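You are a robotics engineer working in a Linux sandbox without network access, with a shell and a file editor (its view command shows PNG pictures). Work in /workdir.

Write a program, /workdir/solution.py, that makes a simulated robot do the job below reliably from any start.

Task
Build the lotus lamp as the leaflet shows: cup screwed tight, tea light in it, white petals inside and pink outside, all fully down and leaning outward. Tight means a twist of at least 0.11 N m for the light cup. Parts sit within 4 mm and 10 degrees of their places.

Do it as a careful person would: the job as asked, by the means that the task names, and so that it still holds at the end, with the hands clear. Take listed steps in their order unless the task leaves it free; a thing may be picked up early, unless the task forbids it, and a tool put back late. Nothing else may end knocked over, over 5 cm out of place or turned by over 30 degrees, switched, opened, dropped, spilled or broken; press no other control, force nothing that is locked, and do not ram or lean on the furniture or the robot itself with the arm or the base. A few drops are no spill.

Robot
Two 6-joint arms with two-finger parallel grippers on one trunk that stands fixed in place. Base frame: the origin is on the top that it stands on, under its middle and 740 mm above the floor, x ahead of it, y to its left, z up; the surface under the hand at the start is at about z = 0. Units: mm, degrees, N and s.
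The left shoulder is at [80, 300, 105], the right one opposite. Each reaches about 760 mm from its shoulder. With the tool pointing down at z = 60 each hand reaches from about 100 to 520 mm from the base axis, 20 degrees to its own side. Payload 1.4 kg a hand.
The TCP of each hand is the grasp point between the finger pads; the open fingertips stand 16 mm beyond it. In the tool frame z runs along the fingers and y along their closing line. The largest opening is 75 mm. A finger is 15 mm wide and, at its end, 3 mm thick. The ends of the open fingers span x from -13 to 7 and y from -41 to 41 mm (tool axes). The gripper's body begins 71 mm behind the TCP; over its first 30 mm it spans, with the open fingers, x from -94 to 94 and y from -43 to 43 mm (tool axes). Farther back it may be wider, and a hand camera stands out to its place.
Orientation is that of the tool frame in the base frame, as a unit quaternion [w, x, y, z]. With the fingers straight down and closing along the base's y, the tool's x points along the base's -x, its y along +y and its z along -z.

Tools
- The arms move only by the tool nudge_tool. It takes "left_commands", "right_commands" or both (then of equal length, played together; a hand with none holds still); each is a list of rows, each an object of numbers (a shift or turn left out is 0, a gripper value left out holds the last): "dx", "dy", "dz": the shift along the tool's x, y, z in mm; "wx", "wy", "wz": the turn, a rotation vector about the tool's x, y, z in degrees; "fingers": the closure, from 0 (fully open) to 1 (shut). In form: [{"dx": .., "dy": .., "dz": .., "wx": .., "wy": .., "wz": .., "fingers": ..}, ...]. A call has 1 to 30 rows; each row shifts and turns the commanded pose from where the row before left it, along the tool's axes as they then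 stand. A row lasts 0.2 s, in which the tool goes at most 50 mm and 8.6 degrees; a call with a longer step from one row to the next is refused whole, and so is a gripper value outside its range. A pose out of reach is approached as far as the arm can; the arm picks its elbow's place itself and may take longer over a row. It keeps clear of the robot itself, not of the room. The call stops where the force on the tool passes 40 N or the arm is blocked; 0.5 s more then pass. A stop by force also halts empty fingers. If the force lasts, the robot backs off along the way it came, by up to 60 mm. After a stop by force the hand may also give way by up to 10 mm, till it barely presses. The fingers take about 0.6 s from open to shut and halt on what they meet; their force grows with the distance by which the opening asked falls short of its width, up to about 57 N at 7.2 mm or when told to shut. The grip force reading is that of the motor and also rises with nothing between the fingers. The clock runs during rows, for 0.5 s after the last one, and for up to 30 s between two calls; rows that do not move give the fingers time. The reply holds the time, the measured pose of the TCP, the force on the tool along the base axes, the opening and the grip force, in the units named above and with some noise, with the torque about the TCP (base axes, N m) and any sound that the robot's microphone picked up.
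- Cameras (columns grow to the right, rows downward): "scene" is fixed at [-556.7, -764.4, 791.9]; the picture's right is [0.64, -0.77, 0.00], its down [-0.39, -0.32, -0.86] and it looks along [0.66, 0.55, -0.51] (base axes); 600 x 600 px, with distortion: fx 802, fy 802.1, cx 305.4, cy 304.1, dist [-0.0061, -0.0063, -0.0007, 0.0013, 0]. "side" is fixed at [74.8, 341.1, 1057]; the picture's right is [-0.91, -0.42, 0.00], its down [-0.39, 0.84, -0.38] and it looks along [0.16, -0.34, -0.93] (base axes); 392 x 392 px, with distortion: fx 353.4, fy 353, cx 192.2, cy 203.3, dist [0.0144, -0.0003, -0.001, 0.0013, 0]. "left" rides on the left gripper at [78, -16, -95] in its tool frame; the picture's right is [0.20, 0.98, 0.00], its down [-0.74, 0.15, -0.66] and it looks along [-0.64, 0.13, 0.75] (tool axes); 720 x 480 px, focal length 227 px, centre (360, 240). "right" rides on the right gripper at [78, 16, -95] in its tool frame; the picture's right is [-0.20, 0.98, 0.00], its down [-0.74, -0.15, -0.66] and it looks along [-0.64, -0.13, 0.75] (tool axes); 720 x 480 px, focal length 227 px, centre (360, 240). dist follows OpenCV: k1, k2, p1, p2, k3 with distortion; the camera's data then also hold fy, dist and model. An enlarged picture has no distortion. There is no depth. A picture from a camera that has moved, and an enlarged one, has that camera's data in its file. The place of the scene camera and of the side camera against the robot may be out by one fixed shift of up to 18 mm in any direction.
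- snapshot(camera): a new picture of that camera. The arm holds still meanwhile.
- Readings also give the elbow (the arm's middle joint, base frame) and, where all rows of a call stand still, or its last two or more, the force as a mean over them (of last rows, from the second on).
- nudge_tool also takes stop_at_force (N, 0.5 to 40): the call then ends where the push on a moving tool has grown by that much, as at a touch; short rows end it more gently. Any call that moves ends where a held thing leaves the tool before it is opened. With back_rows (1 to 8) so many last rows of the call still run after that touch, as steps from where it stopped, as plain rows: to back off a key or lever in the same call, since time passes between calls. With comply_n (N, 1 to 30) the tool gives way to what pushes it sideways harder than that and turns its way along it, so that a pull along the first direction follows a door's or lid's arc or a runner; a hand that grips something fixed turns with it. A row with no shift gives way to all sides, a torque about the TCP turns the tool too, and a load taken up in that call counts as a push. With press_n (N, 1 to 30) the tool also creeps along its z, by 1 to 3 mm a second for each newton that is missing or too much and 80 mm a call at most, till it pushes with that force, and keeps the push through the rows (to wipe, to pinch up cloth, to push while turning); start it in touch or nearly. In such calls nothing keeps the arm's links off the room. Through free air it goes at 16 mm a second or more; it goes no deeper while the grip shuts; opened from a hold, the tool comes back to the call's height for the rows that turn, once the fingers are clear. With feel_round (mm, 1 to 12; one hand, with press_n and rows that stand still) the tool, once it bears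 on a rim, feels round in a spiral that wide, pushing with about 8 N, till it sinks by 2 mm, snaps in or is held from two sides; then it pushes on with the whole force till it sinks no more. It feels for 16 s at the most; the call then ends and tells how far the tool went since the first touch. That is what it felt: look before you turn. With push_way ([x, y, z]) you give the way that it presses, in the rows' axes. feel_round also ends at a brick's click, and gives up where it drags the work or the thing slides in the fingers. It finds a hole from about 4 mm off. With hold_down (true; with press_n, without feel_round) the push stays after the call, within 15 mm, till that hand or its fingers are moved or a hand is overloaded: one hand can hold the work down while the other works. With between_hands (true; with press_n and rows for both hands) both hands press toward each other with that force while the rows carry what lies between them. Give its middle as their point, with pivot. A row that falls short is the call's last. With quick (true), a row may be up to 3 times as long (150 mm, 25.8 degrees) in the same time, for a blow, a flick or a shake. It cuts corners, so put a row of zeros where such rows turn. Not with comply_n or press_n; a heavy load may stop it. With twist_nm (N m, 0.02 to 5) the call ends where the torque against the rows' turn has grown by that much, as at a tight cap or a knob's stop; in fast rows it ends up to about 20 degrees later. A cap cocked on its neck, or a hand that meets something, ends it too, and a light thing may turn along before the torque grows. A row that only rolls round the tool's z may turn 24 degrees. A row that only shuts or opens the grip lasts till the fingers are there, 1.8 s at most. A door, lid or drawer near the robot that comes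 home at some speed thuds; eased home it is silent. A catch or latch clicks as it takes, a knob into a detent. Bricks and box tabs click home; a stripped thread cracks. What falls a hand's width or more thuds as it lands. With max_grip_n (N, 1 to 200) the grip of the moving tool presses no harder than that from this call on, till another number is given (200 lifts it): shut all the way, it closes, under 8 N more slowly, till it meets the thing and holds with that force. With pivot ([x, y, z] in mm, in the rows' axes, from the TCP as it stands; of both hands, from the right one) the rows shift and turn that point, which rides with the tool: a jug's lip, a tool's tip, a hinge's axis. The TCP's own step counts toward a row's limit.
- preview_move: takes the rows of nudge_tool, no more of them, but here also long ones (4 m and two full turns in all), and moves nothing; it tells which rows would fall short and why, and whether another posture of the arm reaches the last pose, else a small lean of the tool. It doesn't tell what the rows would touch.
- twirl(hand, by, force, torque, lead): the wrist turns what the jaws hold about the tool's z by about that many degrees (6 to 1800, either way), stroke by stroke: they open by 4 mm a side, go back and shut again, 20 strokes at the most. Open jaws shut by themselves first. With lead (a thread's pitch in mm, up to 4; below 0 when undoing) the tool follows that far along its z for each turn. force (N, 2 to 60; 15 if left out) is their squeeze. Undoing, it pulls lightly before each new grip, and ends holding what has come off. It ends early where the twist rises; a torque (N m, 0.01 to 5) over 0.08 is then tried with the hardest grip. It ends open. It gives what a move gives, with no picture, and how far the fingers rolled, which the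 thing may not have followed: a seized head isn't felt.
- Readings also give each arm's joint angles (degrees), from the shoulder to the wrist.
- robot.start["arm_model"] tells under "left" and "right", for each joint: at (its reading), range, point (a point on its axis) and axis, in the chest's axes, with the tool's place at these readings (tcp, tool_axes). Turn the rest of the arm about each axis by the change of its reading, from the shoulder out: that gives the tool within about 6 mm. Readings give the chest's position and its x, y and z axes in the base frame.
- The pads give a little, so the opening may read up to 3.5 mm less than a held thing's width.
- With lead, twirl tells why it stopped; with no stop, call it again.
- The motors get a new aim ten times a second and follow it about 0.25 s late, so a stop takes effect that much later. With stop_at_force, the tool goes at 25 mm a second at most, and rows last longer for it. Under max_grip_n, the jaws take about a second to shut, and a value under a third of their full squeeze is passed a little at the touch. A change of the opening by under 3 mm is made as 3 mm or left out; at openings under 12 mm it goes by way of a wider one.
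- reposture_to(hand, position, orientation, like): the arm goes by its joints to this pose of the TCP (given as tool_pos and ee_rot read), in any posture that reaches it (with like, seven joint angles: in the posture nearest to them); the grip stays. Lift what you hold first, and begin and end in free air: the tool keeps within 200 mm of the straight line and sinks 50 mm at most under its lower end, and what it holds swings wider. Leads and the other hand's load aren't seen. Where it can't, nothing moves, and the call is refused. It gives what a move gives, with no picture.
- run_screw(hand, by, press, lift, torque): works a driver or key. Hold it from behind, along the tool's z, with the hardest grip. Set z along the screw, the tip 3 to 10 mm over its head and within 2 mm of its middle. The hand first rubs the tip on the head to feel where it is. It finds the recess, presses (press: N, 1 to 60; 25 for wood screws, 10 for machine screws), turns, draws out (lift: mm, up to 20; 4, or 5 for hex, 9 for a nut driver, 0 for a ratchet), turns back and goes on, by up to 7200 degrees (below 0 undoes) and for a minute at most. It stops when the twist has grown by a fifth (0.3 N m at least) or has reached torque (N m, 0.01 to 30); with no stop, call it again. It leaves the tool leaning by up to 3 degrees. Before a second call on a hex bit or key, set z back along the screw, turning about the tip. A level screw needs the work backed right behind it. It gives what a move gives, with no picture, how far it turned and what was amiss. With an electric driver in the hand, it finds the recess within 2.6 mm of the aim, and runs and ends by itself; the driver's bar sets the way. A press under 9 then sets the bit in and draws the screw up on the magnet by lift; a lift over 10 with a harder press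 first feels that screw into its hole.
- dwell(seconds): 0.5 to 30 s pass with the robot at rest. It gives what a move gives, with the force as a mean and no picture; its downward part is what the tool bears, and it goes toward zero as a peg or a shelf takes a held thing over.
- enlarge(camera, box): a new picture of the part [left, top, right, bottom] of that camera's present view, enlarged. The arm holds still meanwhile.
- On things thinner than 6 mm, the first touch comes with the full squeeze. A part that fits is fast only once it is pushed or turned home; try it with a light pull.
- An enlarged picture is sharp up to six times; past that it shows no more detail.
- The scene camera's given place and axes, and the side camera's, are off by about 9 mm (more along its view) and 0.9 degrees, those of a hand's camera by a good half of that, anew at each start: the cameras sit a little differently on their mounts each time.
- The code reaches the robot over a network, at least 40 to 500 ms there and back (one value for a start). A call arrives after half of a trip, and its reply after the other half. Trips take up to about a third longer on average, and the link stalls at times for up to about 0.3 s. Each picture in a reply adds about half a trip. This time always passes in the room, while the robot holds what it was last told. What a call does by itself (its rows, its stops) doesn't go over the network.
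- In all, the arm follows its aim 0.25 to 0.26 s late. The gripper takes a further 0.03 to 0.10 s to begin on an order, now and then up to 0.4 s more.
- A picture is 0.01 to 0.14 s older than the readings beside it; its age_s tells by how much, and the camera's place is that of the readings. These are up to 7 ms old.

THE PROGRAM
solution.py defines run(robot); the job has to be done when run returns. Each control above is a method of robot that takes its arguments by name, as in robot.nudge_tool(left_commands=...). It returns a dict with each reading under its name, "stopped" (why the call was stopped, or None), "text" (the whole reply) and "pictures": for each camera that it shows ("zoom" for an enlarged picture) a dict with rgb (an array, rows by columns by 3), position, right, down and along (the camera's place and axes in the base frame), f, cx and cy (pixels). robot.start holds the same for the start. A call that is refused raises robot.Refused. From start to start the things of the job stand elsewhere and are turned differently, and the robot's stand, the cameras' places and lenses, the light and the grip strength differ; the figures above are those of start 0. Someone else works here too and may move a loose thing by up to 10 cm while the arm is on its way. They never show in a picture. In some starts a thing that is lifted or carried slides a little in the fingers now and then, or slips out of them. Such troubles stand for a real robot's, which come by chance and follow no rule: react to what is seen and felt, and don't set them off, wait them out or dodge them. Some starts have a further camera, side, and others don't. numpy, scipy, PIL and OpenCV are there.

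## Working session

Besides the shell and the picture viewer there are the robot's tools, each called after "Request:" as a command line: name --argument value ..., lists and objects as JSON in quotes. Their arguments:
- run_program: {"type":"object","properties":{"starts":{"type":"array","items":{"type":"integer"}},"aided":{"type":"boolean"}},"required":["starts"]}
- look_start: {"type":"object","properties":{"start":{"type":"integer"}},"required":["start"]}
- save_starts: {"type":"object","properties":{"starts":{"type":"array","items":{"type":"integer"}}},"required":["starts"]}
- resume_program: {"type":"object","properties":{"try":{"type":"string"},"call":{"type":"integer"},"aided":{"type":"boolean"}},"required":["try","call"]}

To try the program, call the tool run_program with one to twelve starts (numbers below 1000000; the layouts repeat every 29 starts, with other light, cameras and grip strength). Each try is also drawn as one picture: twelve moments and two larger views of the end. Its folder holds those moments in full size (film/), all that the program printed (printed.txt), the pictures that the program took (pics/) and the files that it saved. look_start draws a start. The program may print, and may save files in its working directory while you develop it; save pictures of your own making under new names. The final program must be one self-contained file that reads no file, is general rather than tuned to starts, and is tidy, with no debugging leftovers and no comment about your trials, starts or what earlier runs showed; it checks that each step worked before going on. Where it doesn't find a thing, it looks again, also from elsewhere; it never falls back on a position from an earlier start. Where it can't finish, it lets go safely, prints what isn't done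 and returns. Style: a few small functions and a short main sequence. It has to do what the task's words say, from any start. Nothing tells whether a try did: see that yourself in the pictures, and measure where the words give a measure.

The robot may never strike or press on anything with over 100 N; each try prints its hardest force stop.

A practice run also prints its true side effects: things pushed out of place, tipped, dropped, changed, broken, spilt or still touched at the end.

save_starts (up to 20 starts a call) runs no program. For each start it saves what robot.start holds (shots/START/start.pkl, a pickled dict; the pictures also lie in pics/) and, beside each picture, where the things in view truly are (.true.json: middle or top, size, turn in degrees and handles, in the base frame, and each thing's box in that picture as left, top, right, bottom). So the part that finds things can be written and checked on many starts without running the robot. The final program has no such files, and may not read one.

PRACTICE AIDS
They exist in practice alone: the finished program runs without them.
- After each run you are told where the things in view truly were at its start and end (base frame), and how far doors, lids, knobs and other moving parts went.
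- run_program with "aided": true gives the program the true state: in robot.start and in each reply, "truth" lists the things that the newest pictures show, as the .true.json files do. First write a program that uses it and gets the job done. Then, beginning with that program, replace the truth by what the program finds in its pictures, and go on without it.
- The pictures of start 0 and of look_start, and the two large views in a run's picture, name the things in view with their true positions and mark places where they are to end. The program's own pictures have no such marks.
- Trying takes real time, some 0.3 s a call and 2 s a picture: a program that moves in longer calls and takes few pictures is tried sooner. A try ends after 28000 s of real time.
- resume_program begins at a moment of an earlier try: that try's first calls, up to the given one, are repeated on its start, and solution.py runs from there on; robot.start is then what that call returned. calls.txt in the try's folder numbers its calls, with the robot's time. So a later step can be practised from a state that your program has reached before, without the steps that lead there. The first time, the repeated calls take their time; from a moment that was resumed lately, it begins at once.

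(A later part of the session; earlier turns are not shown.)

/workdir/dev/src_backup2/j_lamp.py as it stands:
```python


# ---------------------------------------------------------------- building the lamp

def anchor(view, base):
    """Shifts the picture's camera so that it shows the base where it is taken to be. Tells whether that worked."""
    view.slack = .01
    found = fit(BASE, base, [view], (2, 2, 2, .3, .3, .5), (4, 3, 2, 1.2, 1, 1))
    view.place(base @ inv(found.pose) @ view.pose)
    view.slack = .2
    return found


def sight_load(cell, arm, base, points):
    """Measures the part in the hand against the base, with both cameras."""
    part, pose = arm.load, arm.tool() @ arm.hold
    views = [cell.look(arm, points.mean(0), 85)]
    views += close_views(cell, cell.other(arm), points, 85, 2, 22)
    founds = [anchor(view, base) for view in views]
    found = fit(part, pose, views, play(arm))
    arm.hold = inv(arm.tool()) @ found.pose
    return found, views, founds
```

```bash
cd /workdir; cat src/j_lamp.py
```

```text
# ---------------------------------------------------------------- building the lamp

ORDER = (CUP, LIGHT, WHITE, PINK)
PROOF_TWIST = .3    # N m as read; with the joints' friction taken off, that leaves well over the 0.11 asked


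class Job:
    """What is known of the job: the base's pose, the parts that lie about, and the seats that are filled."""

    def __init__(self, robot):
        self.cell, self.base = Cell(robot), None
        self.loose, self.filled = [], set()
        self.astray = []    # the things that lie amiss on the lamp
        self.doubted = []   # the places where a closer look did not find what was to lie there
        self.tight = False

    def built(self):
        return [Thing(part, self.base @ part.seats[k]) for part, k in self.filled]

    def note(self, base=None):
        """Enters the lamp as an obstacle anew, at this pose if one is given."""
        self.base = self.base if base is None else base
        self.cell.put('lamp', np.vstack([apply(self.base, BASE.skin)] + [thing.skin() for thing in self.built()]))

    def empty(self, part):
        return [k for k in range(len(part.seats)) if (part, k) not in self.filled]

    def missing(self):
        return [part for part in ORDER for _ in self.empty(part)]


class Endings:
    """The grips with which a part can be let go in an empty seat: their costs, and the seat for each.
    Seats that few grips serve are made cheap, so that they are filled while there is still a choice of parts."""

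    def __init__(self, job, part):
        self.job, self.costs, self.places = job, {}, {}
        yaws = [0] if isinstance(part, Petal) else range(0, 360, 45)
        self.seats = [(k, part.seats[k] @ turn('z', yaw) @ shift(z=part.drop)) for k in job.empty(part) for yaw in yaws]
        self.ease = dict.fromkeys(job.empty(part), 1)
        grips = [grip for grip in grips_of(part) if grip.name != 'tab' and grip.pose[2, 2] < .3]
        found = [way for arm in job.cell.arms for way in self.ways(arm, grips, .5)]
        for _, k, _, _ in found:
            self.ease[k] += 1
        self.enter(found)

    def ways(self, arm, grips, enough):
        return [((arm, grip), k, place, cost) for k, place in self.seats
                for grip, cost in placings(self.job.cell, arm, self.job.base @ place, grips, enough).items()]

    def enter(self, ways):
        for end, k, place, cost in ways:
            cost += 1.5 * np.log(self.ease[k])
            if cost < self.costs.get(end, np.inf):
                self.costs[end], self.places[end] = cost, (k, place)


def level_at(part, pose):
    """How low the fingers may go beside a measured part: they may just touch the table that it lies on."""
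    lowest = apply(pose, part.skin)[:, 2].min()
    return (lowest if -8 < lowest < 4.5 else 0.) - .8


def starts_at(job, thing):
    """Costs and links of all grips that can pick the thing up; it costs more if others lie on it."""
    cell, skin = job.cell, thing.skin()
    others = [other.skin() for other in job.loose if other is not thing]
    covered = sum(((cdist(other[:, :2], skin[:, :2]) < 3) & (other[:, None, 2] > skin[:, 2] + 6)).any() for other in others)
    cell.put(thing, None)
    cell.floor = level_at(thing.part, thing.pose)
    starts = [(cost + 4 * covered, (arm, grip, thing)) for arm in cell.arms for cost, grip in picks(cell, arm, thing.part, thing.pose)]
    cell.floor = 0.
    cell.put(thing, skin)
    return starts


def remeasure(job, arm, thing):
    """Measures a loose thing, and its neighbours as far as they show. Returns the pictures."""
    job.cell.park(job.cell.other(arm))
    job.doubted.append(thing.middle())
    thing.pose, views = measure(job.cell, arm, thing.part, thing.part.guesses(thing.pose, True))
    job.doubted.pop()
    for other in job.loose:
        if other is not thing and cdist(other.skin(), thing.skin()).min() < 25:
            found = best_fit(other.part, other.part.guesses(other.pose), views)
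            if sure(found) and found.count > 80:
                other.pose = found.pose
                job.cell.put(other, other.skin())
    return views


def shove(job, arm, thing):
    """Pushes a thing that no grip can take with the shut fingers: toward free room, and over if it stands on edge."""
    cell, middle, skin = job.cell, thing.middle(), thing.skin()
    heading, spin, lean, roll = RNG.uniform(0, (360, 360, 35, 360), (1500, 4)).T
    ahead = turn('z', heading)[:, :3, 0]
    behind = ((middle - skin) @ ahead.T).max(0) + 12
    tools = shift(*middle[:2], max(middle[2] - 6, 4)) @ turn('z', spin) @ turn('x', 180 + lean) @ turn('z', roll) @ shift(z=-TIP)
    starts = [Grip('push', pose, 0., 0., cost) for pose, cost in zip(shift(*-ahead.T * behind) @ tools, behind / 8)]
    ends = [Grip('push', pose, 0., 0., 0.) for pose in shift(*ahead.T * 15) @ tools]
    costs = options(cell, arm, starts, [(shift(z=up), 0, 0) for up in (0, 20, APPROACH)], 0)
    cell.put(thing, None)
    costs.update(options(cell, arm, ends, [(shift(z=up), 0, 0) for up in (0, 20, APPROACH)], 0))
    rooms = cell.tree.query(apply(thing.pose, thing.part.balls) + 35 * ahead[:, None])[0].clip(0, 30).mean(1)
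    cell.put(thing, skin)
    pushes = [(costs[start] + costs[end] - room / 2, start.pose, end.pose)
              for start, end, room in zip(starts, ends, rooms) if start in costs and end in costs]
    if pushes:
        _, start, end = min(pushes, key=lead)
        cell.travel(arm, arm.solve(shift(z=APPROACH) @ start)[0], 0)
        if not cell.slide(arm, start, 6, stop_at_force=20):
            cell.slide(arm, end, 5, stop_at_force=20)
        cell.withdraw(arm, shift(z=APPROACH) @ arm.tool(arm.goal()))


def fetch(job, part, endings):
    """Picks up the part of this kind that is easiest to bring to a seat. Returns the arm that holds it."""
    cell, measured, views = job.cell, None, []
    starts = {thing: starts_at(job, thing) for thing in job.loose if thing.part is part}
    if not starts:
        raise Trouble('no loose %s is to be seen' % part.name)
    for attempt in range(7):
        links = [(cost - (2 + attempt) * (link[::2] == measured), link) for each in starts.values() for cost, link in each]
        if links:
            arm, grip, thing = (cheapest(cell, part, links, endings.costs) or [min(links, key=lead)[1]])[0]
        else:
            thing = list(starts)[attempt % len(starts)]
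            arm, grip = cell.arms[int(thing.pose[1, 3] < 0)], None
        if (arm, thing) == measured and grip:
            seize(cell, arm, part, thing.pose, grip, views)
            job.loose.remove(thing)
            cell.put(thing, None)
            cell.slide(arm, shift(z=35) @ arm.tool(arm.goal()), 12)
            return arm
        measured, views = (arm, thing), remeasure(job, arm, thing)
        starts[thing] = starts_at(job, thing)
        if not any(starts.values()) and attempt >= len(starts):
            shove(job, arm, thing)
            break
    raise Trouble('no %s can be picked up as it lies' % part.name)


def lay_down(job, arm):
    """Puts the part in the hand on a free spot of the table, if it can where both arms reach it."""
    cell, part = job.cell, arm.load
    spots = grid(np.arange(140, 480, 20), np.arange(-460, 461, 20), [20])
    spots = spots[np.argsort(abs(spots[:, 1]) / 8 + abs(spots[:, 0] - 280) / 8 - np.minimum(cell.tree.query(spots)[0], 85))[:25]]
    lying = turn('x', (105, -55)) if isinstance(part, Petal) else [np.eye(4)]
    for attitude in [*lying, *turn('x', 180) @ turn('y', (0, 30, -30)) @ arm.hold]:
        poses = turn('z', np.arange(0, 360, 20)) @ attitude @ shift(*-part.centre)
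        poses = shift(*-apply(poses, part.centre).T) @ poses
        lowest = min(apply(poses[0], part.skin)[:, 2].min(), apply(poses[0] @ inv(arm.hold), FINGERTIPS)[2] - 3)
        poses = (shift(spots[:, 0], spots[:, 1], 2 - lowest)[:, None] @ poses).reshape(-1, 4, 4)
        tools = [replace(arm.grip, pose=pose @ inv(arm.hold), cost=k / 150) for k, pose in enumerate(poses)]
        ways = options(cell, arm, tools, [(np.eye(4), 0, None), (np.eye(4), 30, None), (shift(z=40), 0, 0)], 0)
        if ways:
            tool = min(ways, key=ways.get).pose
            cell.park(cell.other(arm))
            cell.travel(arm, arm.solve(shift(z=40) @ tool)[0])
            cell.slide(arm, tool, 5, stop_at_force=15)
            let_go(cell, arm)
            return
    raise Trouble('there is no room to put the %s down' % part.name)


def anchor(job, views):
    """Finds the base in these pictures, and shifts their cameras so that they agree on its pose."""
    found = []
    for view in views:
        view.slack = .01
        found.append(fit(BASE, job.base, [view], (2.5, 2.5, 2, .3, .3, 1), (5, 3, 2, 1.2, 1, 1)))
    good = [each.pose for each in found if each.share > .5 and each.count > 40]
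    if not good:
        raise Trouble('the base is not where it was')
    job.note(upright(job.base @ motion(twist(inv(job.base) @ np.array(good)).mean(0))))
    for view, each in zip(views, found):
        view.slack = 1.5
        if each.share > .3 and each.count > 40:
            view.slack = 4 * each.spread[:3, :3] + .01 * np.eye(3)
            view.place(job.base @ inv(each.pose) @ view.pose)


def exact(part, found):
    """Whether the fit tells the place of the part's foot well enough to enter it."""
    slopes = np.c_[np.eye(3), np.radians(np.cross(found.pose[:3, :3] @ part.centre, np.eye(3))).T][:2]
    blur = np.sqrt(np.trace(slopes @ found.spread @ slopes.T))
    return found.share > .68 and blur < .36 if isinstance(part, Petal) else sure(found)


def sight_load(job, arm):
    """Measures the part in the hand against the base, with both arms' cameras."""
    cell, part, found = job.cell, arm.load, None
    pose = arm.tool() @ arm.hold
    views = [cell.look(arm, (apply(pose, part.centre) + apply(job.base, BASE.centre)) / 2, 90)]
    for view in close_views(cell, cell.other(arm), apply(pose, part.balls[part.balls[:, 2] < 30]), 90, 4, 22):
        views.append(view)
        if len(views) > 2:
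            anchor(job, views)
            found = best_fit(part, holds(arm), views, favour=1.2)
            if exact(part, found):
                break
    if not found or found.share < .35:
        raise Trouble('the %s is not seen in the hand' % part.name)
    return found.pose


def sink(cell, arm, place):
    """Lowers the part in the hand from just over the mouth to that pose. Tells False where it is held up on the way."""
    mouth = arm.load.mouth - arm.load.drop
    aim = cell.come_down(arm, shift(z=mouth + 3) @ place @ inv(arm.hold), arm.hold[:3, 3], 4)
    for height, extra in [(height, 0) for height in (mouth - 4.5, mouth - 10) if height > 3] + [(0, 2)]:
        cell.slide(arm, shift(z=height - extra - mouth - 3) @ aim, 2, stop_at_force=20)
        off = (arm.tool() @ arm.hold - place)[:3, 3]
        if off[2] > height + 2.7 or norm(off[:2]) > 3:
            return False
    return True


def seat(job, arm, k, place):
    """Sets the part in the hand into its seat and lets go. Tells False, with the part still held, if that needs another plan."""
    cell, part = job.cell, arm.load
    hover = shift(z=part.mouth - part.drop + 9) @ place
    cell.park(cell.other(arm))
    cell.travel(arm, arm.solve(job.base @ shift(z=APPROACH) @ place @ inv(arm.hold))[0])
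    for attempt in range(4):
        cell.slide(arm, shift(z=4) @ job.base @ hover @ inv(arm.hold), 6)
        cell.come_down(arm, job.base @ hover @ inv(arm.hold), PADS, 1)
        arm.hold = inv(arm.tool()) @ sight_load(job, arm)
        if not placings(cell, arm, job.base @ place, [held(arm)], -3):
            break
        if sink(cell, arm, job.base @ place @ shift(*RNG.normal(0, .3 * attempt, 2))):
            let_go(cell, arm, 7, 25)
            job.filled.add((part, k))
            job.note()
            views = [cell.look(each, apply(job.base @ place, part.centre), 70) for each in cell.arms if not each.parked()]
            if shown(part, job.base @ part.seats[k], views) < .5:
                raise Trouble('the %s has not stayed in its seat' % part.name)
            return True
        cell.withdraw(arm, shift(z=(hover[2, 3] - (arm.tool() @ arm.hold)[2, 3])) @ arm.tool())
    cell.withdraw(arm, shift(z=APPROACH + place[2, 3] - hover[2, 3]) @ arm.tool(arm.goal()))
    return False


def fit_part(job, part):
    """Brings one part of this kind from the table to an empty seat."""
    endings = Endings(job, part)
    arm = fetch(job, part, endings)
    for _ in range(6):
        grip = held(arm)
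        endings.enter(endings.ways(arm, [grip], -1))
        links = cheapest(job.cell, part, [(0, (arm, grip, arm))], endings.costs)
        if not links:
            break
        if len(links) > 1:
            arm = hand_over(job.cell, arm, *links[1][1:])
        elif seat(job, arm, *endings.places[arm, grip]):
            return
    raise Trouble('the %s cannot be seated as it is held' % part.name)


def longest_stroke(job):
    """The arm that can turn the cup farthest in one go, with its grips along that way, 5 degrees apart and clockwise."""
    best, place = (None, []), job.base @ CUP.seats[0] @ shift(z=3)
    for arm, lean in itertools.product(job.cell.arms, (0, -12, 12, -20, 20)):
        grip = grips_at('wall', shift(z=22), 45.6, [6.], [180 + lean])[0]
        grips = [replace(grip, pose=place @ turn('z', -yaw) @ grip.pose) for yaw in range(0, 360, 5)]
        free = options(job.cell, arm, grips, [(shift(z=up), 0, None) for up in (0, 35)], 1.5)
        for first in range(len(grips)):
            stroke = list(itertools.takewhile(free.__contains__, grips[first:] + grips[:first]))[:40]
            if len(stroke) > len(best[1]) + abs(lean) / 6:
                best = arm, stroke
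    if len(best[1]) < 6:
        raise Trouble('no arm can turn the cup')
    return best


def bears_twist(cell, arm, path):
    """Turns on in small steps, and tells whether the twist rises to that of a tight cup."""
    for q in np.linspace(path[0], path[5], 20)[1:]:
        cell.follow(arm, [q])
        if arm.moment[2] > PROOF_TWIST:
            return True
    return False


def tighten(job):
    """Screws the cup down stroke by stroke till the twist rises, and then proves it tight."""
    cell = job.cell
    arm, stroke = longest_stroke(job)
    opening, planned = stroke[0].opening, job.base
    cell.park(cell.other(arm))
    cell.travel(arm, arm.solve(shift(z=35) @ stroke[len(stroke) // 2].pose)[0], opening)
    anchor(job, [cell.look(arm, apply(job.base, BASE.centre), 100)])
    poses = job.base @ inv(planned) @ np.array([grip.pose for grip in stroke])
    cell.slide(arm, poses[len(poses) // 2], 6, stop_at_force=20)
    path, stopped = arm.solve(poses)[0], None
    for _ in range(30):
        arm.realign(.5)
        cell.follow(arm, path[norm(path - arm.q).argmin()::-1])
        cell.shut(arm, 28)
        if abs(arm.width - 44) > 3:
            job.filled.discard((CUP, 0))
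            raise Trouble('the cup is not on its stud')
        if stopped:
            job.tight, stopped = bears_twist(cell, arm, path), None
        else:
            stopped = cell.follow(arm, path[1:], twist_nm=.2)
        cell.open_to(arm, opening)
        if job.tight:
            cell.withdraw(arm, shift(z=35) @ arm.tool(arm.goal()))
            return
    raise Trouble('the cup does not get tight')
```

```bash
cd /workdir; cat src/a_geometry.py src/b_parts.py src/c_arm.py
```

```text
"""Builds the lotus lamp: cup, tea light, five white petals, five pink petals.

The arms are first calibrated against the lamp's base with their own cameras. Parts are found by
colour and measured by fitting their outlines. A petal is picked where it lies, passed between the
hands till it is held upright by the edges of its blade, and pushed into its slot.
Units: mm, degrees, N. Poses are 4 x 4 matrices; the table is z = 0.
"""
import functools
import heapq
import itertools
import operator
from dataclasses import dataclass, replace

import cv2
import numpy as np
from scipy import ndimage
from scipy.linalg import block_diag
from scipy.optimize import least_squares
from scipy.spatial import cKDTree
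from scipy.spatial.distance import cdist
from scipy.spatial.transform import Rotation

cv2.setNumThreads(1)
RNG = np.random.default_rng(0)


class Trouble(Exception):
    """A step did not work."""


class NoWay(Trouble):
    """There is no room for a move."""


# ---------------------------------------------------------------- poses

def turn(axis, degrees):
    """Rotation(s) about the axis 'x', 'y' or 'z'."""
    a = np.radians(np.asarray(degrees, float))
    i, j = {'x': (1, 2), 'y': (2, 0), 'z': (0, 1)}[axis]
    T = np.tile(np.eye(4), a.shape + (1, 1))
    T[..., i, i] = T[..., j, j] = np.cos(a)
    T[..., j, i] = np.sin(a)
    T[..., i, j] = -np.sin(a)
    return T


def shift(x=0., y=0., z=0.):
    offset = np.stack(np.broadcast_arrays(x, y, z), -1)
    T = np.tile(np.eye(4), offset.shape[:-1] + (1, 1))
    T[..., :3, 3] = offset
    return T


def motion(x):
    """Pose(s) from a shift and a rotation vector."""
    x = np.asarray(x, float)
    T = shift(x[..., 0], x[..., 1], x[..., 2])
    T.reshape(-1, 4, 4)[:, :3, :3] = Rotation.from_rotvec(x.reshape(-1, 6)[:, 3:], degrees=True).as_matrix()
    return T


def twist(T):
    """Shift and rotation vector of pose(s)."""
    return np.concatenate([T[..., :3, 3], Rotation.from_matrix(T[..., :3, :3]).as_rotvec(degrees=True)], -1)


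def apply(T, points):
    """Points (n x 3, or one) moved by pose(s)."""
    points = np.asarray(points, float)
    moved = np.atleast_2d(points) @ np.swapaxes(T[..., :3, :3], -1, -2) + T[..., None, :3, 3]
    return moved[..., 0, :] if points.ndim == 1 else moved


def norm(v):
    return np.linalg.norm(v, axis=-1)


def unit(v):
    return v / np.maximum(norm(v), 1e-9)[..., None]


def apart(A, B):
    """Distance and angle between two poses."""
    d = twist(inv(A) @ B)
    return norm(d[..., :3]), norm(d[..., 3:])


def circle(radius, z=0., count=36):
    a = np.linspace(0, 2 * np.pi, count, endpoint=False)
    return np.stack([radius * np.cos(a), radius * np.sin(a), np.full(count, float(z))], 1)


def grid(*axes):
    return np.stack(np.meshgrid(*axes, indexing='ij'), -1).reshape(-1, len(axes)).astype(float)


def facing(direction):
    """Rotation(s) that point z along the direction(s)."""
    x, y, z = np.moveaxis(unit(direction), -1, 0)
    return turn('z', np.degrees(np.arctan2(y, x))) @ turn('y', np.degrees(np.arccos(z)))


def upright(T):
    """The pose set level on the table."""
    return shift(*T[:2, 3]) @ turn('z', twist(T)[5])


def between(A, B, step=6., angle=3.):
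    """Poses along the straight way from A (left out) to B."""
    change = twist(inv(A) @ B)
    count = int(max(norm(change[:3]) / step, norm(change[3:]) / angle)) + 1
    return A @ motion(np.linspace(0, 1, count + 1)[1:, None] * change)


inv, lead = np.linalg.inv, operator.itemgetter(0)


# ---------------------------------------------------------------- the parts

YELLOW_TOP, GREEN_TOP, STUD_TOP, SLOT_DEPTH = 53., 40.9, 64., 19.


class Part:
    """A part made of convex solids, each given by its colour and its corners."""
    redundancy = 4      # so many neighbouring edge points share their errors
    favour = 1.         # of its first guess over the others
    seats = None        # its places in the base's frame
    mouth = drop = 0.   # how far above such a place it enters, and is let go

    def __init__(self, name, solids, skin, probes):
        self.name, self.solids, self.skin = name, solids, skin
        self.probes = probes    # each is a colour, points that have it, and points nearby that don't
        self.colour, self.core, self.centre = probes[0][0], probes[0][1].mean(0), skin.mean(0)
        self.balls = skin[cKDTree(skin).query(np.unique(np.round(skin / 9) * 9, axis=0))[1]]

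    def edges(self, view, pose):
        """For each solid: its colour, points of its outline, and their outward normals in the picture."""
        outlines = []
        for colour, corners in self.solids:
            pixels = view.project(apply(pose, corners))
            hull = cv2.convexHull(pixels.astype(np.float32), returnPoints=False)[:, 0]
            normals = unit(pixels[np.roll(hull, -1)] - pixels[hull])[:, ::-1] * [1, -1]
            outlines.append((colour, corners[hull], normals, (normals * pixels[hull]).sum(1)))
        for k, (colour, corners, normals, _) in enumerate(outlines):
            sides = np.roll(corners, -1, 0) - corners
            ends = np.cumsum(norm(sides))
            stations = np.arange(1, ends[-1], 2.)
            i = np.searchsorted(ends, stations)
            points = apply(pose, corners[i] + sides[i] * (1 - (ends[i] - stations) / norm(sides[i]))[:, None])
            pixels = view.project(points)
            outside = np.all([((pixels @ n.T - d).max(1) > 1.5) | (j == k) for j, (_, _, n, d) in enumerate(outlines)], 0)
            yield colour, points[outside], normals[i][outside]


def flat_edges(view, pose, points, beyond):
    """Points on the edges of a level face, and their normals in the picture, toward the points beyond them."""
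    points, beyond = apply(pose, points), apply(pose, beyond)
    pixels = view.project(points)
    normals = unit(view.project(points + np.cross(beyond - points, pose[:3, 2])) - pixels)[:, ::-1] * [1, -1]
    return points, normals * np.sign((normals * (view.project(beyond) - pixels)).sum(1))[:, None]


class Round(Part):
    """A round part; each solid is a colour and a list of (radius, height)."""
    favour = 1.15

    def __init__(self, name, *solids):
        skin = [circle(r * share, z, 16) for _, rings in solids for r, z in rings for share in (1, .55)]
        colour, ((radius, low), (_, high)) = solids[0]
        probes = [(colour, np.vstack([circle(radius - 2, low + 2, 12), circle(radius - 2, high - 2, 12), circle(8, high - 2, 4)]),
                   np.vstack([circle(radius + 9, high, 12), circle(radius + 12, low, 12)]))]
        super().__init__(name, [(colour, np.vstack([circle(r, z) for r, z in rings])) for colour, rings in solids], np.vstack(skin), probes)

    def guesses(self, pose, all_ways=False):
        """Poses that may be meant by this rough one, each with how far off it may be: on the table, or tumbled."""
        core = shift(*apply(pose, self.core))
        tumbled = [pose] * int(pose[2, 2] < .8 or pose[2, 3] > 15)
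        if all_ways:
            tumbled += list(core @ facing(np.delete(grid(*[(-1, 0, 1)] * 3), 13, 0)) @ shift(*-self.core))
        return [(upright(core), (6, 6, 2, .3, .3, .3))] + [(each, (6, 6, 6, 15, 15, 15)) for each in tumbled]


class Cup(Round):
    """The cup. Its rim and its floor are brighter than its walls, which shows it against any ground."""
    INNER, FLOOR = 20.6, 16.

    def edges(self, view, pose):
        yield from super().edges(view, pose)
        eye, ring = apply(inv(pose), view.pose[:3, 3]), circle(1, count=64)
        if eye[2] > 60 and view.scale(pose[:3, 3]) > 1.2:
            floor = ring * self.INNER + (0, 0, self.FLOOR)
            far = norm((floor + (eye - floor) * (28 - self.FLOOR) / (eye[2] - self.FLOOR))[:, :2]) < self.INNER - 1.5
            points = np.vstack([floor[far], ring[far] * self.INNER + (0, 0, 28), ring[~far] * 22.7 + (0, 0, 28)])
            yield 'bright', *flat_edges(view, pose, points, points + np.vstack([ring[far], -ring[far], ring[~far]]))


class Petal(Part):
    """A petal. Its frame is at the foot of the tab: z up the tab, y the way the blade leans."""
    KNEE, FOLD, THICK = 23.9, 15.8, 5.55
    STATIONS = np.array([0, .2, .38, .52, .68, .86, 1])

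    def __init__(self, colour, length, widths, lean, ring, top, phase):
        self.length, self.widths = length, widths
        self.slots = turn('z', phase - 90 + 72 * np.arange(5)) @ shift(0, ring, top)
        self.seats, self.mouth = self.slots @ shift(z=-SLOT_DEPTH), SLOT_DEPTH
        self.knee = shift(z=self.KNEE) @ turn('x', -lean)
        half = self.half(self.STATIONS, (0, 1))
        tab = np.vstack([grid((-8.2, 8.2), (-2.35, 2.35), [0]), grid((-8.9, 8.9), (-3.05, 3.05), (1, 25))])
        skin = np.vstack([self.surface(20, 4), grid(np.linspace(-9, 9, 5), (-3, 3), np.linspace(0, 24, 7))])
        inside, outside = [self.half(np.linspace(.06, .94, 8), shares, (0,), more) for shares, more in (((.3, .85), 0), ((1,), 6))]
        probes = [(colour, np.vstack([inside, inside * [-1, 1, 1]]), np.vstack([outside, outside * [-1, 1, 1]])),
                  ('white', grid((-6, 6), [0], (3, 9, 15, 21)), np.vstack([grid((-15, 15), [0], (2, 10)), grid((-5, 5), [0], [-6])]))]
        super().__init__(colour + ' petal', [('white', tab), (colour, half), (colour, half * [-1, 1, 1])], skin, probes)

    def half(self, along, across, faces=(-THICK / 2, THICK / 2), more=0.):
        """Points on both faces of one half of the blade, at these shares of its length and width."""
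        x, y, z = grid(across, faces, along).T
        x = x * np.interp(z, self.STATIONS, self.widths) + more
        return apply(self.knee @ turn('z', -self.FOLD), np.c_[x, y, z * self.length])

    def guesses(self, pose, all_ways=False):
        """This rough pose and those that look much like it, each with how far off it may be."""
        chord = shift(*self.centre) @ facing(apply(self.knee, (0, 0, self.length)))
        blade = self.knee @ shift(z=.47 * self.length)
        flips = [frame @ turn(axis, angle) @ inv(frame)
                 for frame, axis, angle in ((chord, 'z', 0), (chord, 'z', 180), (blade, 'y', 180), (blade, 'x', 180))]
        return [(pose @ flip, (6, 6, 6, 10, 10, 10)) for flip in flips]

    def surface(self, along, across):
        half = self.half(np.linspace(0, 1, along), np.linspace(0, 1, across))
        return np.vstack([half, half * [-1, 1, 1]])


WHITE = Petal('white', 69.8, (8.8, 16.1, 21.5, 22.5, 19.4, 10.7, .1), 17.9, 37.5, YELLOW_TOP, 0)
PINK = Petal('pink', 76., (8.9, 19.8, 26.5, 27.6, 23.7, 13.2, .2), 42.4, 60., GREEN_TOP, 36)
CUP = Cup('cup', ('gold', [(22.7, 14), (22.7, 28)]), ('gold', [(12, 0), (12, 14)]))
LIGHT = Round('tea light', ('white', [(18.9, 0), (18.9, 24)]), ('yellow', [(2.5, 24), (5, 32), (.5, 45)]))
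CUP.seats, CUP.mouth, CUP.drop = shift(z=[YELLOW_TOP]), STUD_TOP - YELLOW_TOP, 4.
LIGHT.seats, LIGHT.mouth, LIGHT.drop = shift(z=[69.5]), 11.5, 3.
DRUM = Round('yellow tier', ('yellow', [(48.85, GREEN_TOP), (48.85, YELLOW_TOP)]))
RACK = Part('rack', [('wood', grid((-90, 90), (-100, 100), (0, 27)))],
            np.array([point for point in grid(np.linspace(-90, 90, 61), np.linspace(-100, 100, 67), np.linspace(0, 27, 10))
                      if (abs(point) > [89, 99, 26]).any()]),
            [('wood', grid(np.linspace(-85, 85, 6), np.linspace(-95, 95, 6), [26]),
              np.vstack([grid((-100, 100), np.linspace(-95, 95, 6), [26]), grid(np.linspace(-85, 85, 6), (-110, 110), [26])]))])


class Base:
    """The lamp's base. It is measured by the rims of its yellow top and of its ten slots."""
    centre, redundancy = np.array([0, 0, YELLOW_TOP]), 1
    slots = np.concatenate([WHITE.slots, PINK.slots])
    skin = np.vstack([circle(r, z, int(1.3 * r)) for r, z in (
        (12, 53), (24, 53), (34, 53), (42, 53), (49, 53), (49, 47), (56, 41), (62, 41), (68, 41), (73.6, 41),
        (73.6, 35), (76, 29), (84, 26), (86, 18), (86, 8))] + [circle(3, STUD_TOP, 4)])

    def __init__(self):
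        long = grid(np.linspace(-7.5, 7.5, 8), (-3.4, 3.4), [0])
        short = grid((-9.55, 9.55), (-1.8, 0, 1.8), [0])
        rim, inward = np.vstack([long, short]), -np.sign(np.vstack([long * [0, 1, 0], short * [1, 0, 0]]))
        self.rims = np.vstack([circle(48.85, YELLOW_TOP, 90), *apply(self.slots, rim)])
        self.beyond = np.vstack([circle(49.85, YELLOW_TOP, 90), *apply(self.slots, rim + inward)])

    def edges(self, view, pose):
        yield 'light', *flat_edges(view, pose, self.rims, self.beyond)


@dataclass(eq=False)
class Thing:
    part: Part
    pose: np.ndarray

    def skin(self):
        return apply(self.pose, self.part.skin)

    def middle(self):
        return apply(self.pose, self.part.centre)


BASE = Base()


# ---------------------------------------------------------------- the arms

UPPER, FORE, CRANK, WRIST, HAND, OFFSET = 264., 245., 60., 73.9, 166.4, 43.7
LOW = np.array([-148, -88, 2, -88, -88, -118.])
HIGH = np.array([148, 118, 175, 88, 88, 118.])
LEVERS = np.radians([400, 450, 350, 220, 200, 110])
STICKING = np.array([.4, .6, .8, .9, .9, .9])   # a joint that is sent back by less than this may not follow
LINKS = (('z', (0, 0, 0)), ('y', (20, 0, 0)), ('y', (0, 0, UPPER)), ('y', (-CRANK, 0, FORE)),
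         ('x', (0, 0, WRIST)), ('z', (0, 0, 0)))
FINGER_ROWS = ((13.5, -2, 4.5, 2.3, 3), (7, -8, 4, 2.8, 4), (0, -14, 4, 3.5, 4), (-8, -20, 3, 4.5, 4),
               (-18, -27, 2, 6.5, 4), (-30, -34, 0, 9, 4), (-44, -48, -4, 13, 4))
LINK_BALLS = {3: [(0, 0, 0, 44), (0, 0, 40, 36), (-66, 0, 74, 42)],
              2: [(-55, 0, z, 40) for z in (20, 70, 120, 170, 210)],
              1: [(0, 0, 264, 55)] + [(0, 0, z, 42) for z in (180, 120, 60)],
              0: [(0, 0, -60, 50), (15, 0, 0, 55)]}
BODY_BOXES = (((60, 300, 0), (42, 104, 70)), ((60, -300, 0), (42, 104, 70)), ((0, 0, 0), (52, 52, 75)), ((0, 0, 0), (34, 34, 500)))
OUTERMOST = [0, 1, 4, 5, 14, 15, 20, 21, 30, 31, 36, 37, 46, 47, 52, 53, 54, 55, 58, 59, 62, 63, 64, 67, 83, 84]
LUMPS = {'finger': slice(0, 64, 2), 'thumb': slice(1, 64, 2), 'palm': slice(64, 84), 'camera': slice(84, 90),
         'wrist': slice(90, 93), 'forearm': slice(93, 98), 'upper arm': slice(98, 102), 'shoulder': slice(102, 104)}


def chain(q):
    """The six link frames and the tool frame, from the shoulder's frame."""
    frames, T = [], np.eye(4)
    for k, (axis, offset) in enumerate(LINKS):
        T = T @ shift(*offset) @ turn(axis, q[..., k])
        frames.append(T)
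    return frames + [T @ shift(OFFSET, 0, HAND)]


def unchain(T):
    """Joint angles for tool pose(s), and by how much they are within reach."""
    x, z = T[..., :3, 0], T[..., :3, 2]
    w = T[..., :3, 3] - HAND * z - OFFSET * x
    swing = np.arctan2(w[..., 1], w[..., 0])
    c, s = np.cos(swing), np.sin(swing)
    (x_out, x_left), (z_out, z_left) = [(c * v[..., 0] + s * v[..., 1], c * v[..., 1] - s * v[..., 0]) for v in (x, z)]
    yaw = np.arcsin(np.clip(-z_left, -1, 1))
    pitch = np.arctan2(z_out, z[..., 2]) % (2 * np.pi)
    out, up = norm(w[..., :2]) - 20 - WRIST * np.sin(pitch), w[..., 2] - WRIST * np.cos(pitch)
    fore, span = np.hypot(FORE, CRANK), np.hypot(out, up)
    bend = np.arccos(np.clip((span ** 2 - UPPER ** 2 - fore ** 2) / (2 * UPPER * fore), -1, 1))
    lift = np.arctan2(out, up) - np.arctan2(fore * np.sin(bend), UPPER + fore * np.cos(bend))
    elbow = bend + np.arctan2(CRANK, FORE)
    roll = np.arctan2(x_left * np.cos(yaw) + (x_out * np.sin(pitch) + x[..., 2] * np.cos(pitch)) * np.sin(yaw),
                      x_out * np.cos(pitch) - x[..., 2] * np.sin(pitch))
    q = np.degrees(np.stack([swing, lift, elbow, pitch - lift - elbow, yaw, roll], -1))
    return q, np.minimum(UPPER + fore - span, norm(w[..., :2]) - 50) / 2


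def sag(q):
    """How far each joint gives way under the arm's weight, by its softness and its play."""
    lift, fore, pitch = np.moveaxis(np.radians(np.cumsum(q[..., 1:4], -1)), -1, 0)
    yaw = np.radians(q[..., 4])
    wrist = (1.2 + .67 * np.cos(yaw)) * np.sin(pitch) - .09 * np.cos(pitch)
    elbow = wrist + 5.13 * np.sin(fore) - 1.44 * np.cos(fore)
    torques = np.stack([0 * yaw, elbow + 7.97 * np.sin(lift), elbow, wrist, .67 * np.cos(pitch) * np.sin(yaw), 0 * yaw], -1)
    return torques * [0, .045, .07, .22, .3, 0] + np.tanh(torques / .1) * [0, .15, 0, .13, .15, 0]


@functools.cache
def shut_gripper(side):
    balls = [(x, s * r, z, r) for z, x0, x1, r, n in FINGER_ROWS for x in np.linspace(x0, x1, n) for s in (-1, 1)]
    balls += [(x, s * 19, -62, 14) for x in np.linspace(-84, -4, 5) for s in (-1, 1)]
    balls += [(x, y, -75, 14) for x in (-80, -56, -32, -8) for y in (-33, -11, 11, 33)]
    balls += [(-44, 0, z, 32) for z in (-105, -135, -165)] + [(-76, 0, -98, 20), (85, -17 * side, -104, 22)]
    balls += [(x, -side * (x + 20) / 6, -115, 8) for x in (-5, 10, 25, 40, 55)]
    return np.array(balls, float)


def gripper_balls(side, width):
    """Centres (in the tool frame) and radii of balls that fill the gripper at these opening(s)."""
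    balls = shut_gripper(side)
    jaws = np.sign(balls[:, :3]) * [0, .5, 0] * (np.arange(len(balls)) < 64)[:, None]
    return balls[:, :3] + np.multiply.outer(width, jaws), balls[:, 3]


class Arm:
    """An arm with its camera. Joint angles q are as read; `errors` tells how the real arm differs:
    six joint offsets, the camera's place on the hand, and the shoulder's place on the table."""
    DOUBT = np.array([.5, .5, .6, 3, 2, 2.5, 3, 3, 8, .3, .3, .3, 12, 6, 3, .5, .5, .1])

    def __init__(self, name, start):
        self.name, self.side = name, 1 if name == 'left' else -1
        self.shoulder = shift(60, 300 * self.side, 105)
        self.lens = (shift(78, -16.2 * self.side, -95) @ turn('z', -90 - 11.7 * self.side)
                     @ turn('x', 41.05) @ turn('z', 180))
        self.rest = np.array([45. * self.side, -25, 105, 60, 0, 0])
        self.errors = np.zeros(len(self.DOUBT))
        self.table_tone = table_tone(start['pictures'][name]['rgb'])
        self.load = self.grip = self.hold = None    # the part in the hand, how it is held, its pose in the tool frame
        self.pinching = False
        self.read(start)
        self.aim = self.reading
        self.padding = np.minimum(.03 * norm(self.balls(self.rest, 0)[0] - self.tool(self.rest)[:3, 3]), 8)

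    def read(self, reply):
        self.reading = shift(*reply[self.name + '_tool_pos'])
        self.reading[:3, :3] = Rotation.from_quat(np.roll(reply[self.name + '_ee_rot'], -1)).as_matrix()
        self.q = unchain(inv(self.shoulder) @ self.reading)[0]
        self.width, self.moment = reply[self.name + '_width'], reply[self.name + '_moment']

    def realign(self, share):
        """Draws the aim toward the reading, lest it drift away from the one that the robot keeps."""
        self.aim = self.aim @ motion(share * twist(inv(self.aim) @ self.reading))

    def goal(self):
        """The joint angles that the arm was last sent to."""
        return unchain(inv(self.shoulder) @ self.aim)[0]

    def parked(self):
        return abs(self.q - self.rest).max() < 3

    def frames(self, q, errors=None):
        errors = self.errors if errors is None else errors
        mount = self.shoulder @ motion(errors[12:])
        return [mount @ frame for frame in chain(q + errors[:6] + sag(q + errors[:6]))]

    def tool(self, q=None):
        return self.frames(self.q if q is None else q)[-1]

    def eye(self, errors=None):
        """The camera's pose in the tool frame."""
        return self.lens @ motion((self.errors if errors is None else errors)[6:12])

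    def camera(self, q, errors=None):
        return self.frames(q, errors)[-1] @ self.eye(errors)

    def solve(self, T):
        """Joint angles for true tool pose(s), and their distance from the arm's limits."""
        q, spare = unchain(inv(self.shoulder @ motion(self.errors[12:])) @ T)
        q = q - sag(q - sag(q)) - self.errors[:6]
        return q, np.minimum(spare, np.minimum(q - LOW, HIGH - q).min(-1))

    def balls(self, q, width=None):
        """Centres and radii of balls that fill the arm, in the order of LUMPS."""
        frames = self.frames(q)
        centres, radii = gripper_balls(self.side, self.width if width is None else width)
        links = [(frames[link], np.array(balls, float)) for link, balls in LINK_BALLS.items()]
        return (np.concatenate([apply(frames[-1], centres)] + [apply(T, balls[:, :3]) for T, balls in links], -2),
                np.concatenate([radii] + [balls[:, 3] for _, balls in links]))

    def guard(self, q, width):
        """The gap between the hand and the rest of the robot, as the robot itself reckons it from its readings."""
        frames = [self.shoulder @ frame for frame in chain(q)]
        centres, radii = gripper_balls(self.side, width)
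        centres, radii = apply(frames[-1], centres[..., OUTERMOST, :]), radii[OUTERMOST]
        gaps = [norm(np.maximum(abs(centres - middle) - half, 0)) - radii for middle, half in BODY_BOXES]
        gaps += [norm(centres - apply(frames[link], ball[:3])[..., None, :]) - radii - ball[3]
                 for link in (1, 0) for ball in LINK_BALLS[link]]
        return np.min(gaps, (0, -1))

    def body(self):
        """Balls that fill the arm as it stands, with its load."""
        centres, radii = self.balls(self.q)
        if not self.load:
            return centres, radii
        load = apply(self.tool() @ self.hold, self.load.balls)
        return np.vstack([centres, load]), np.r_[radii, np.full(len(load), 2.)]
```

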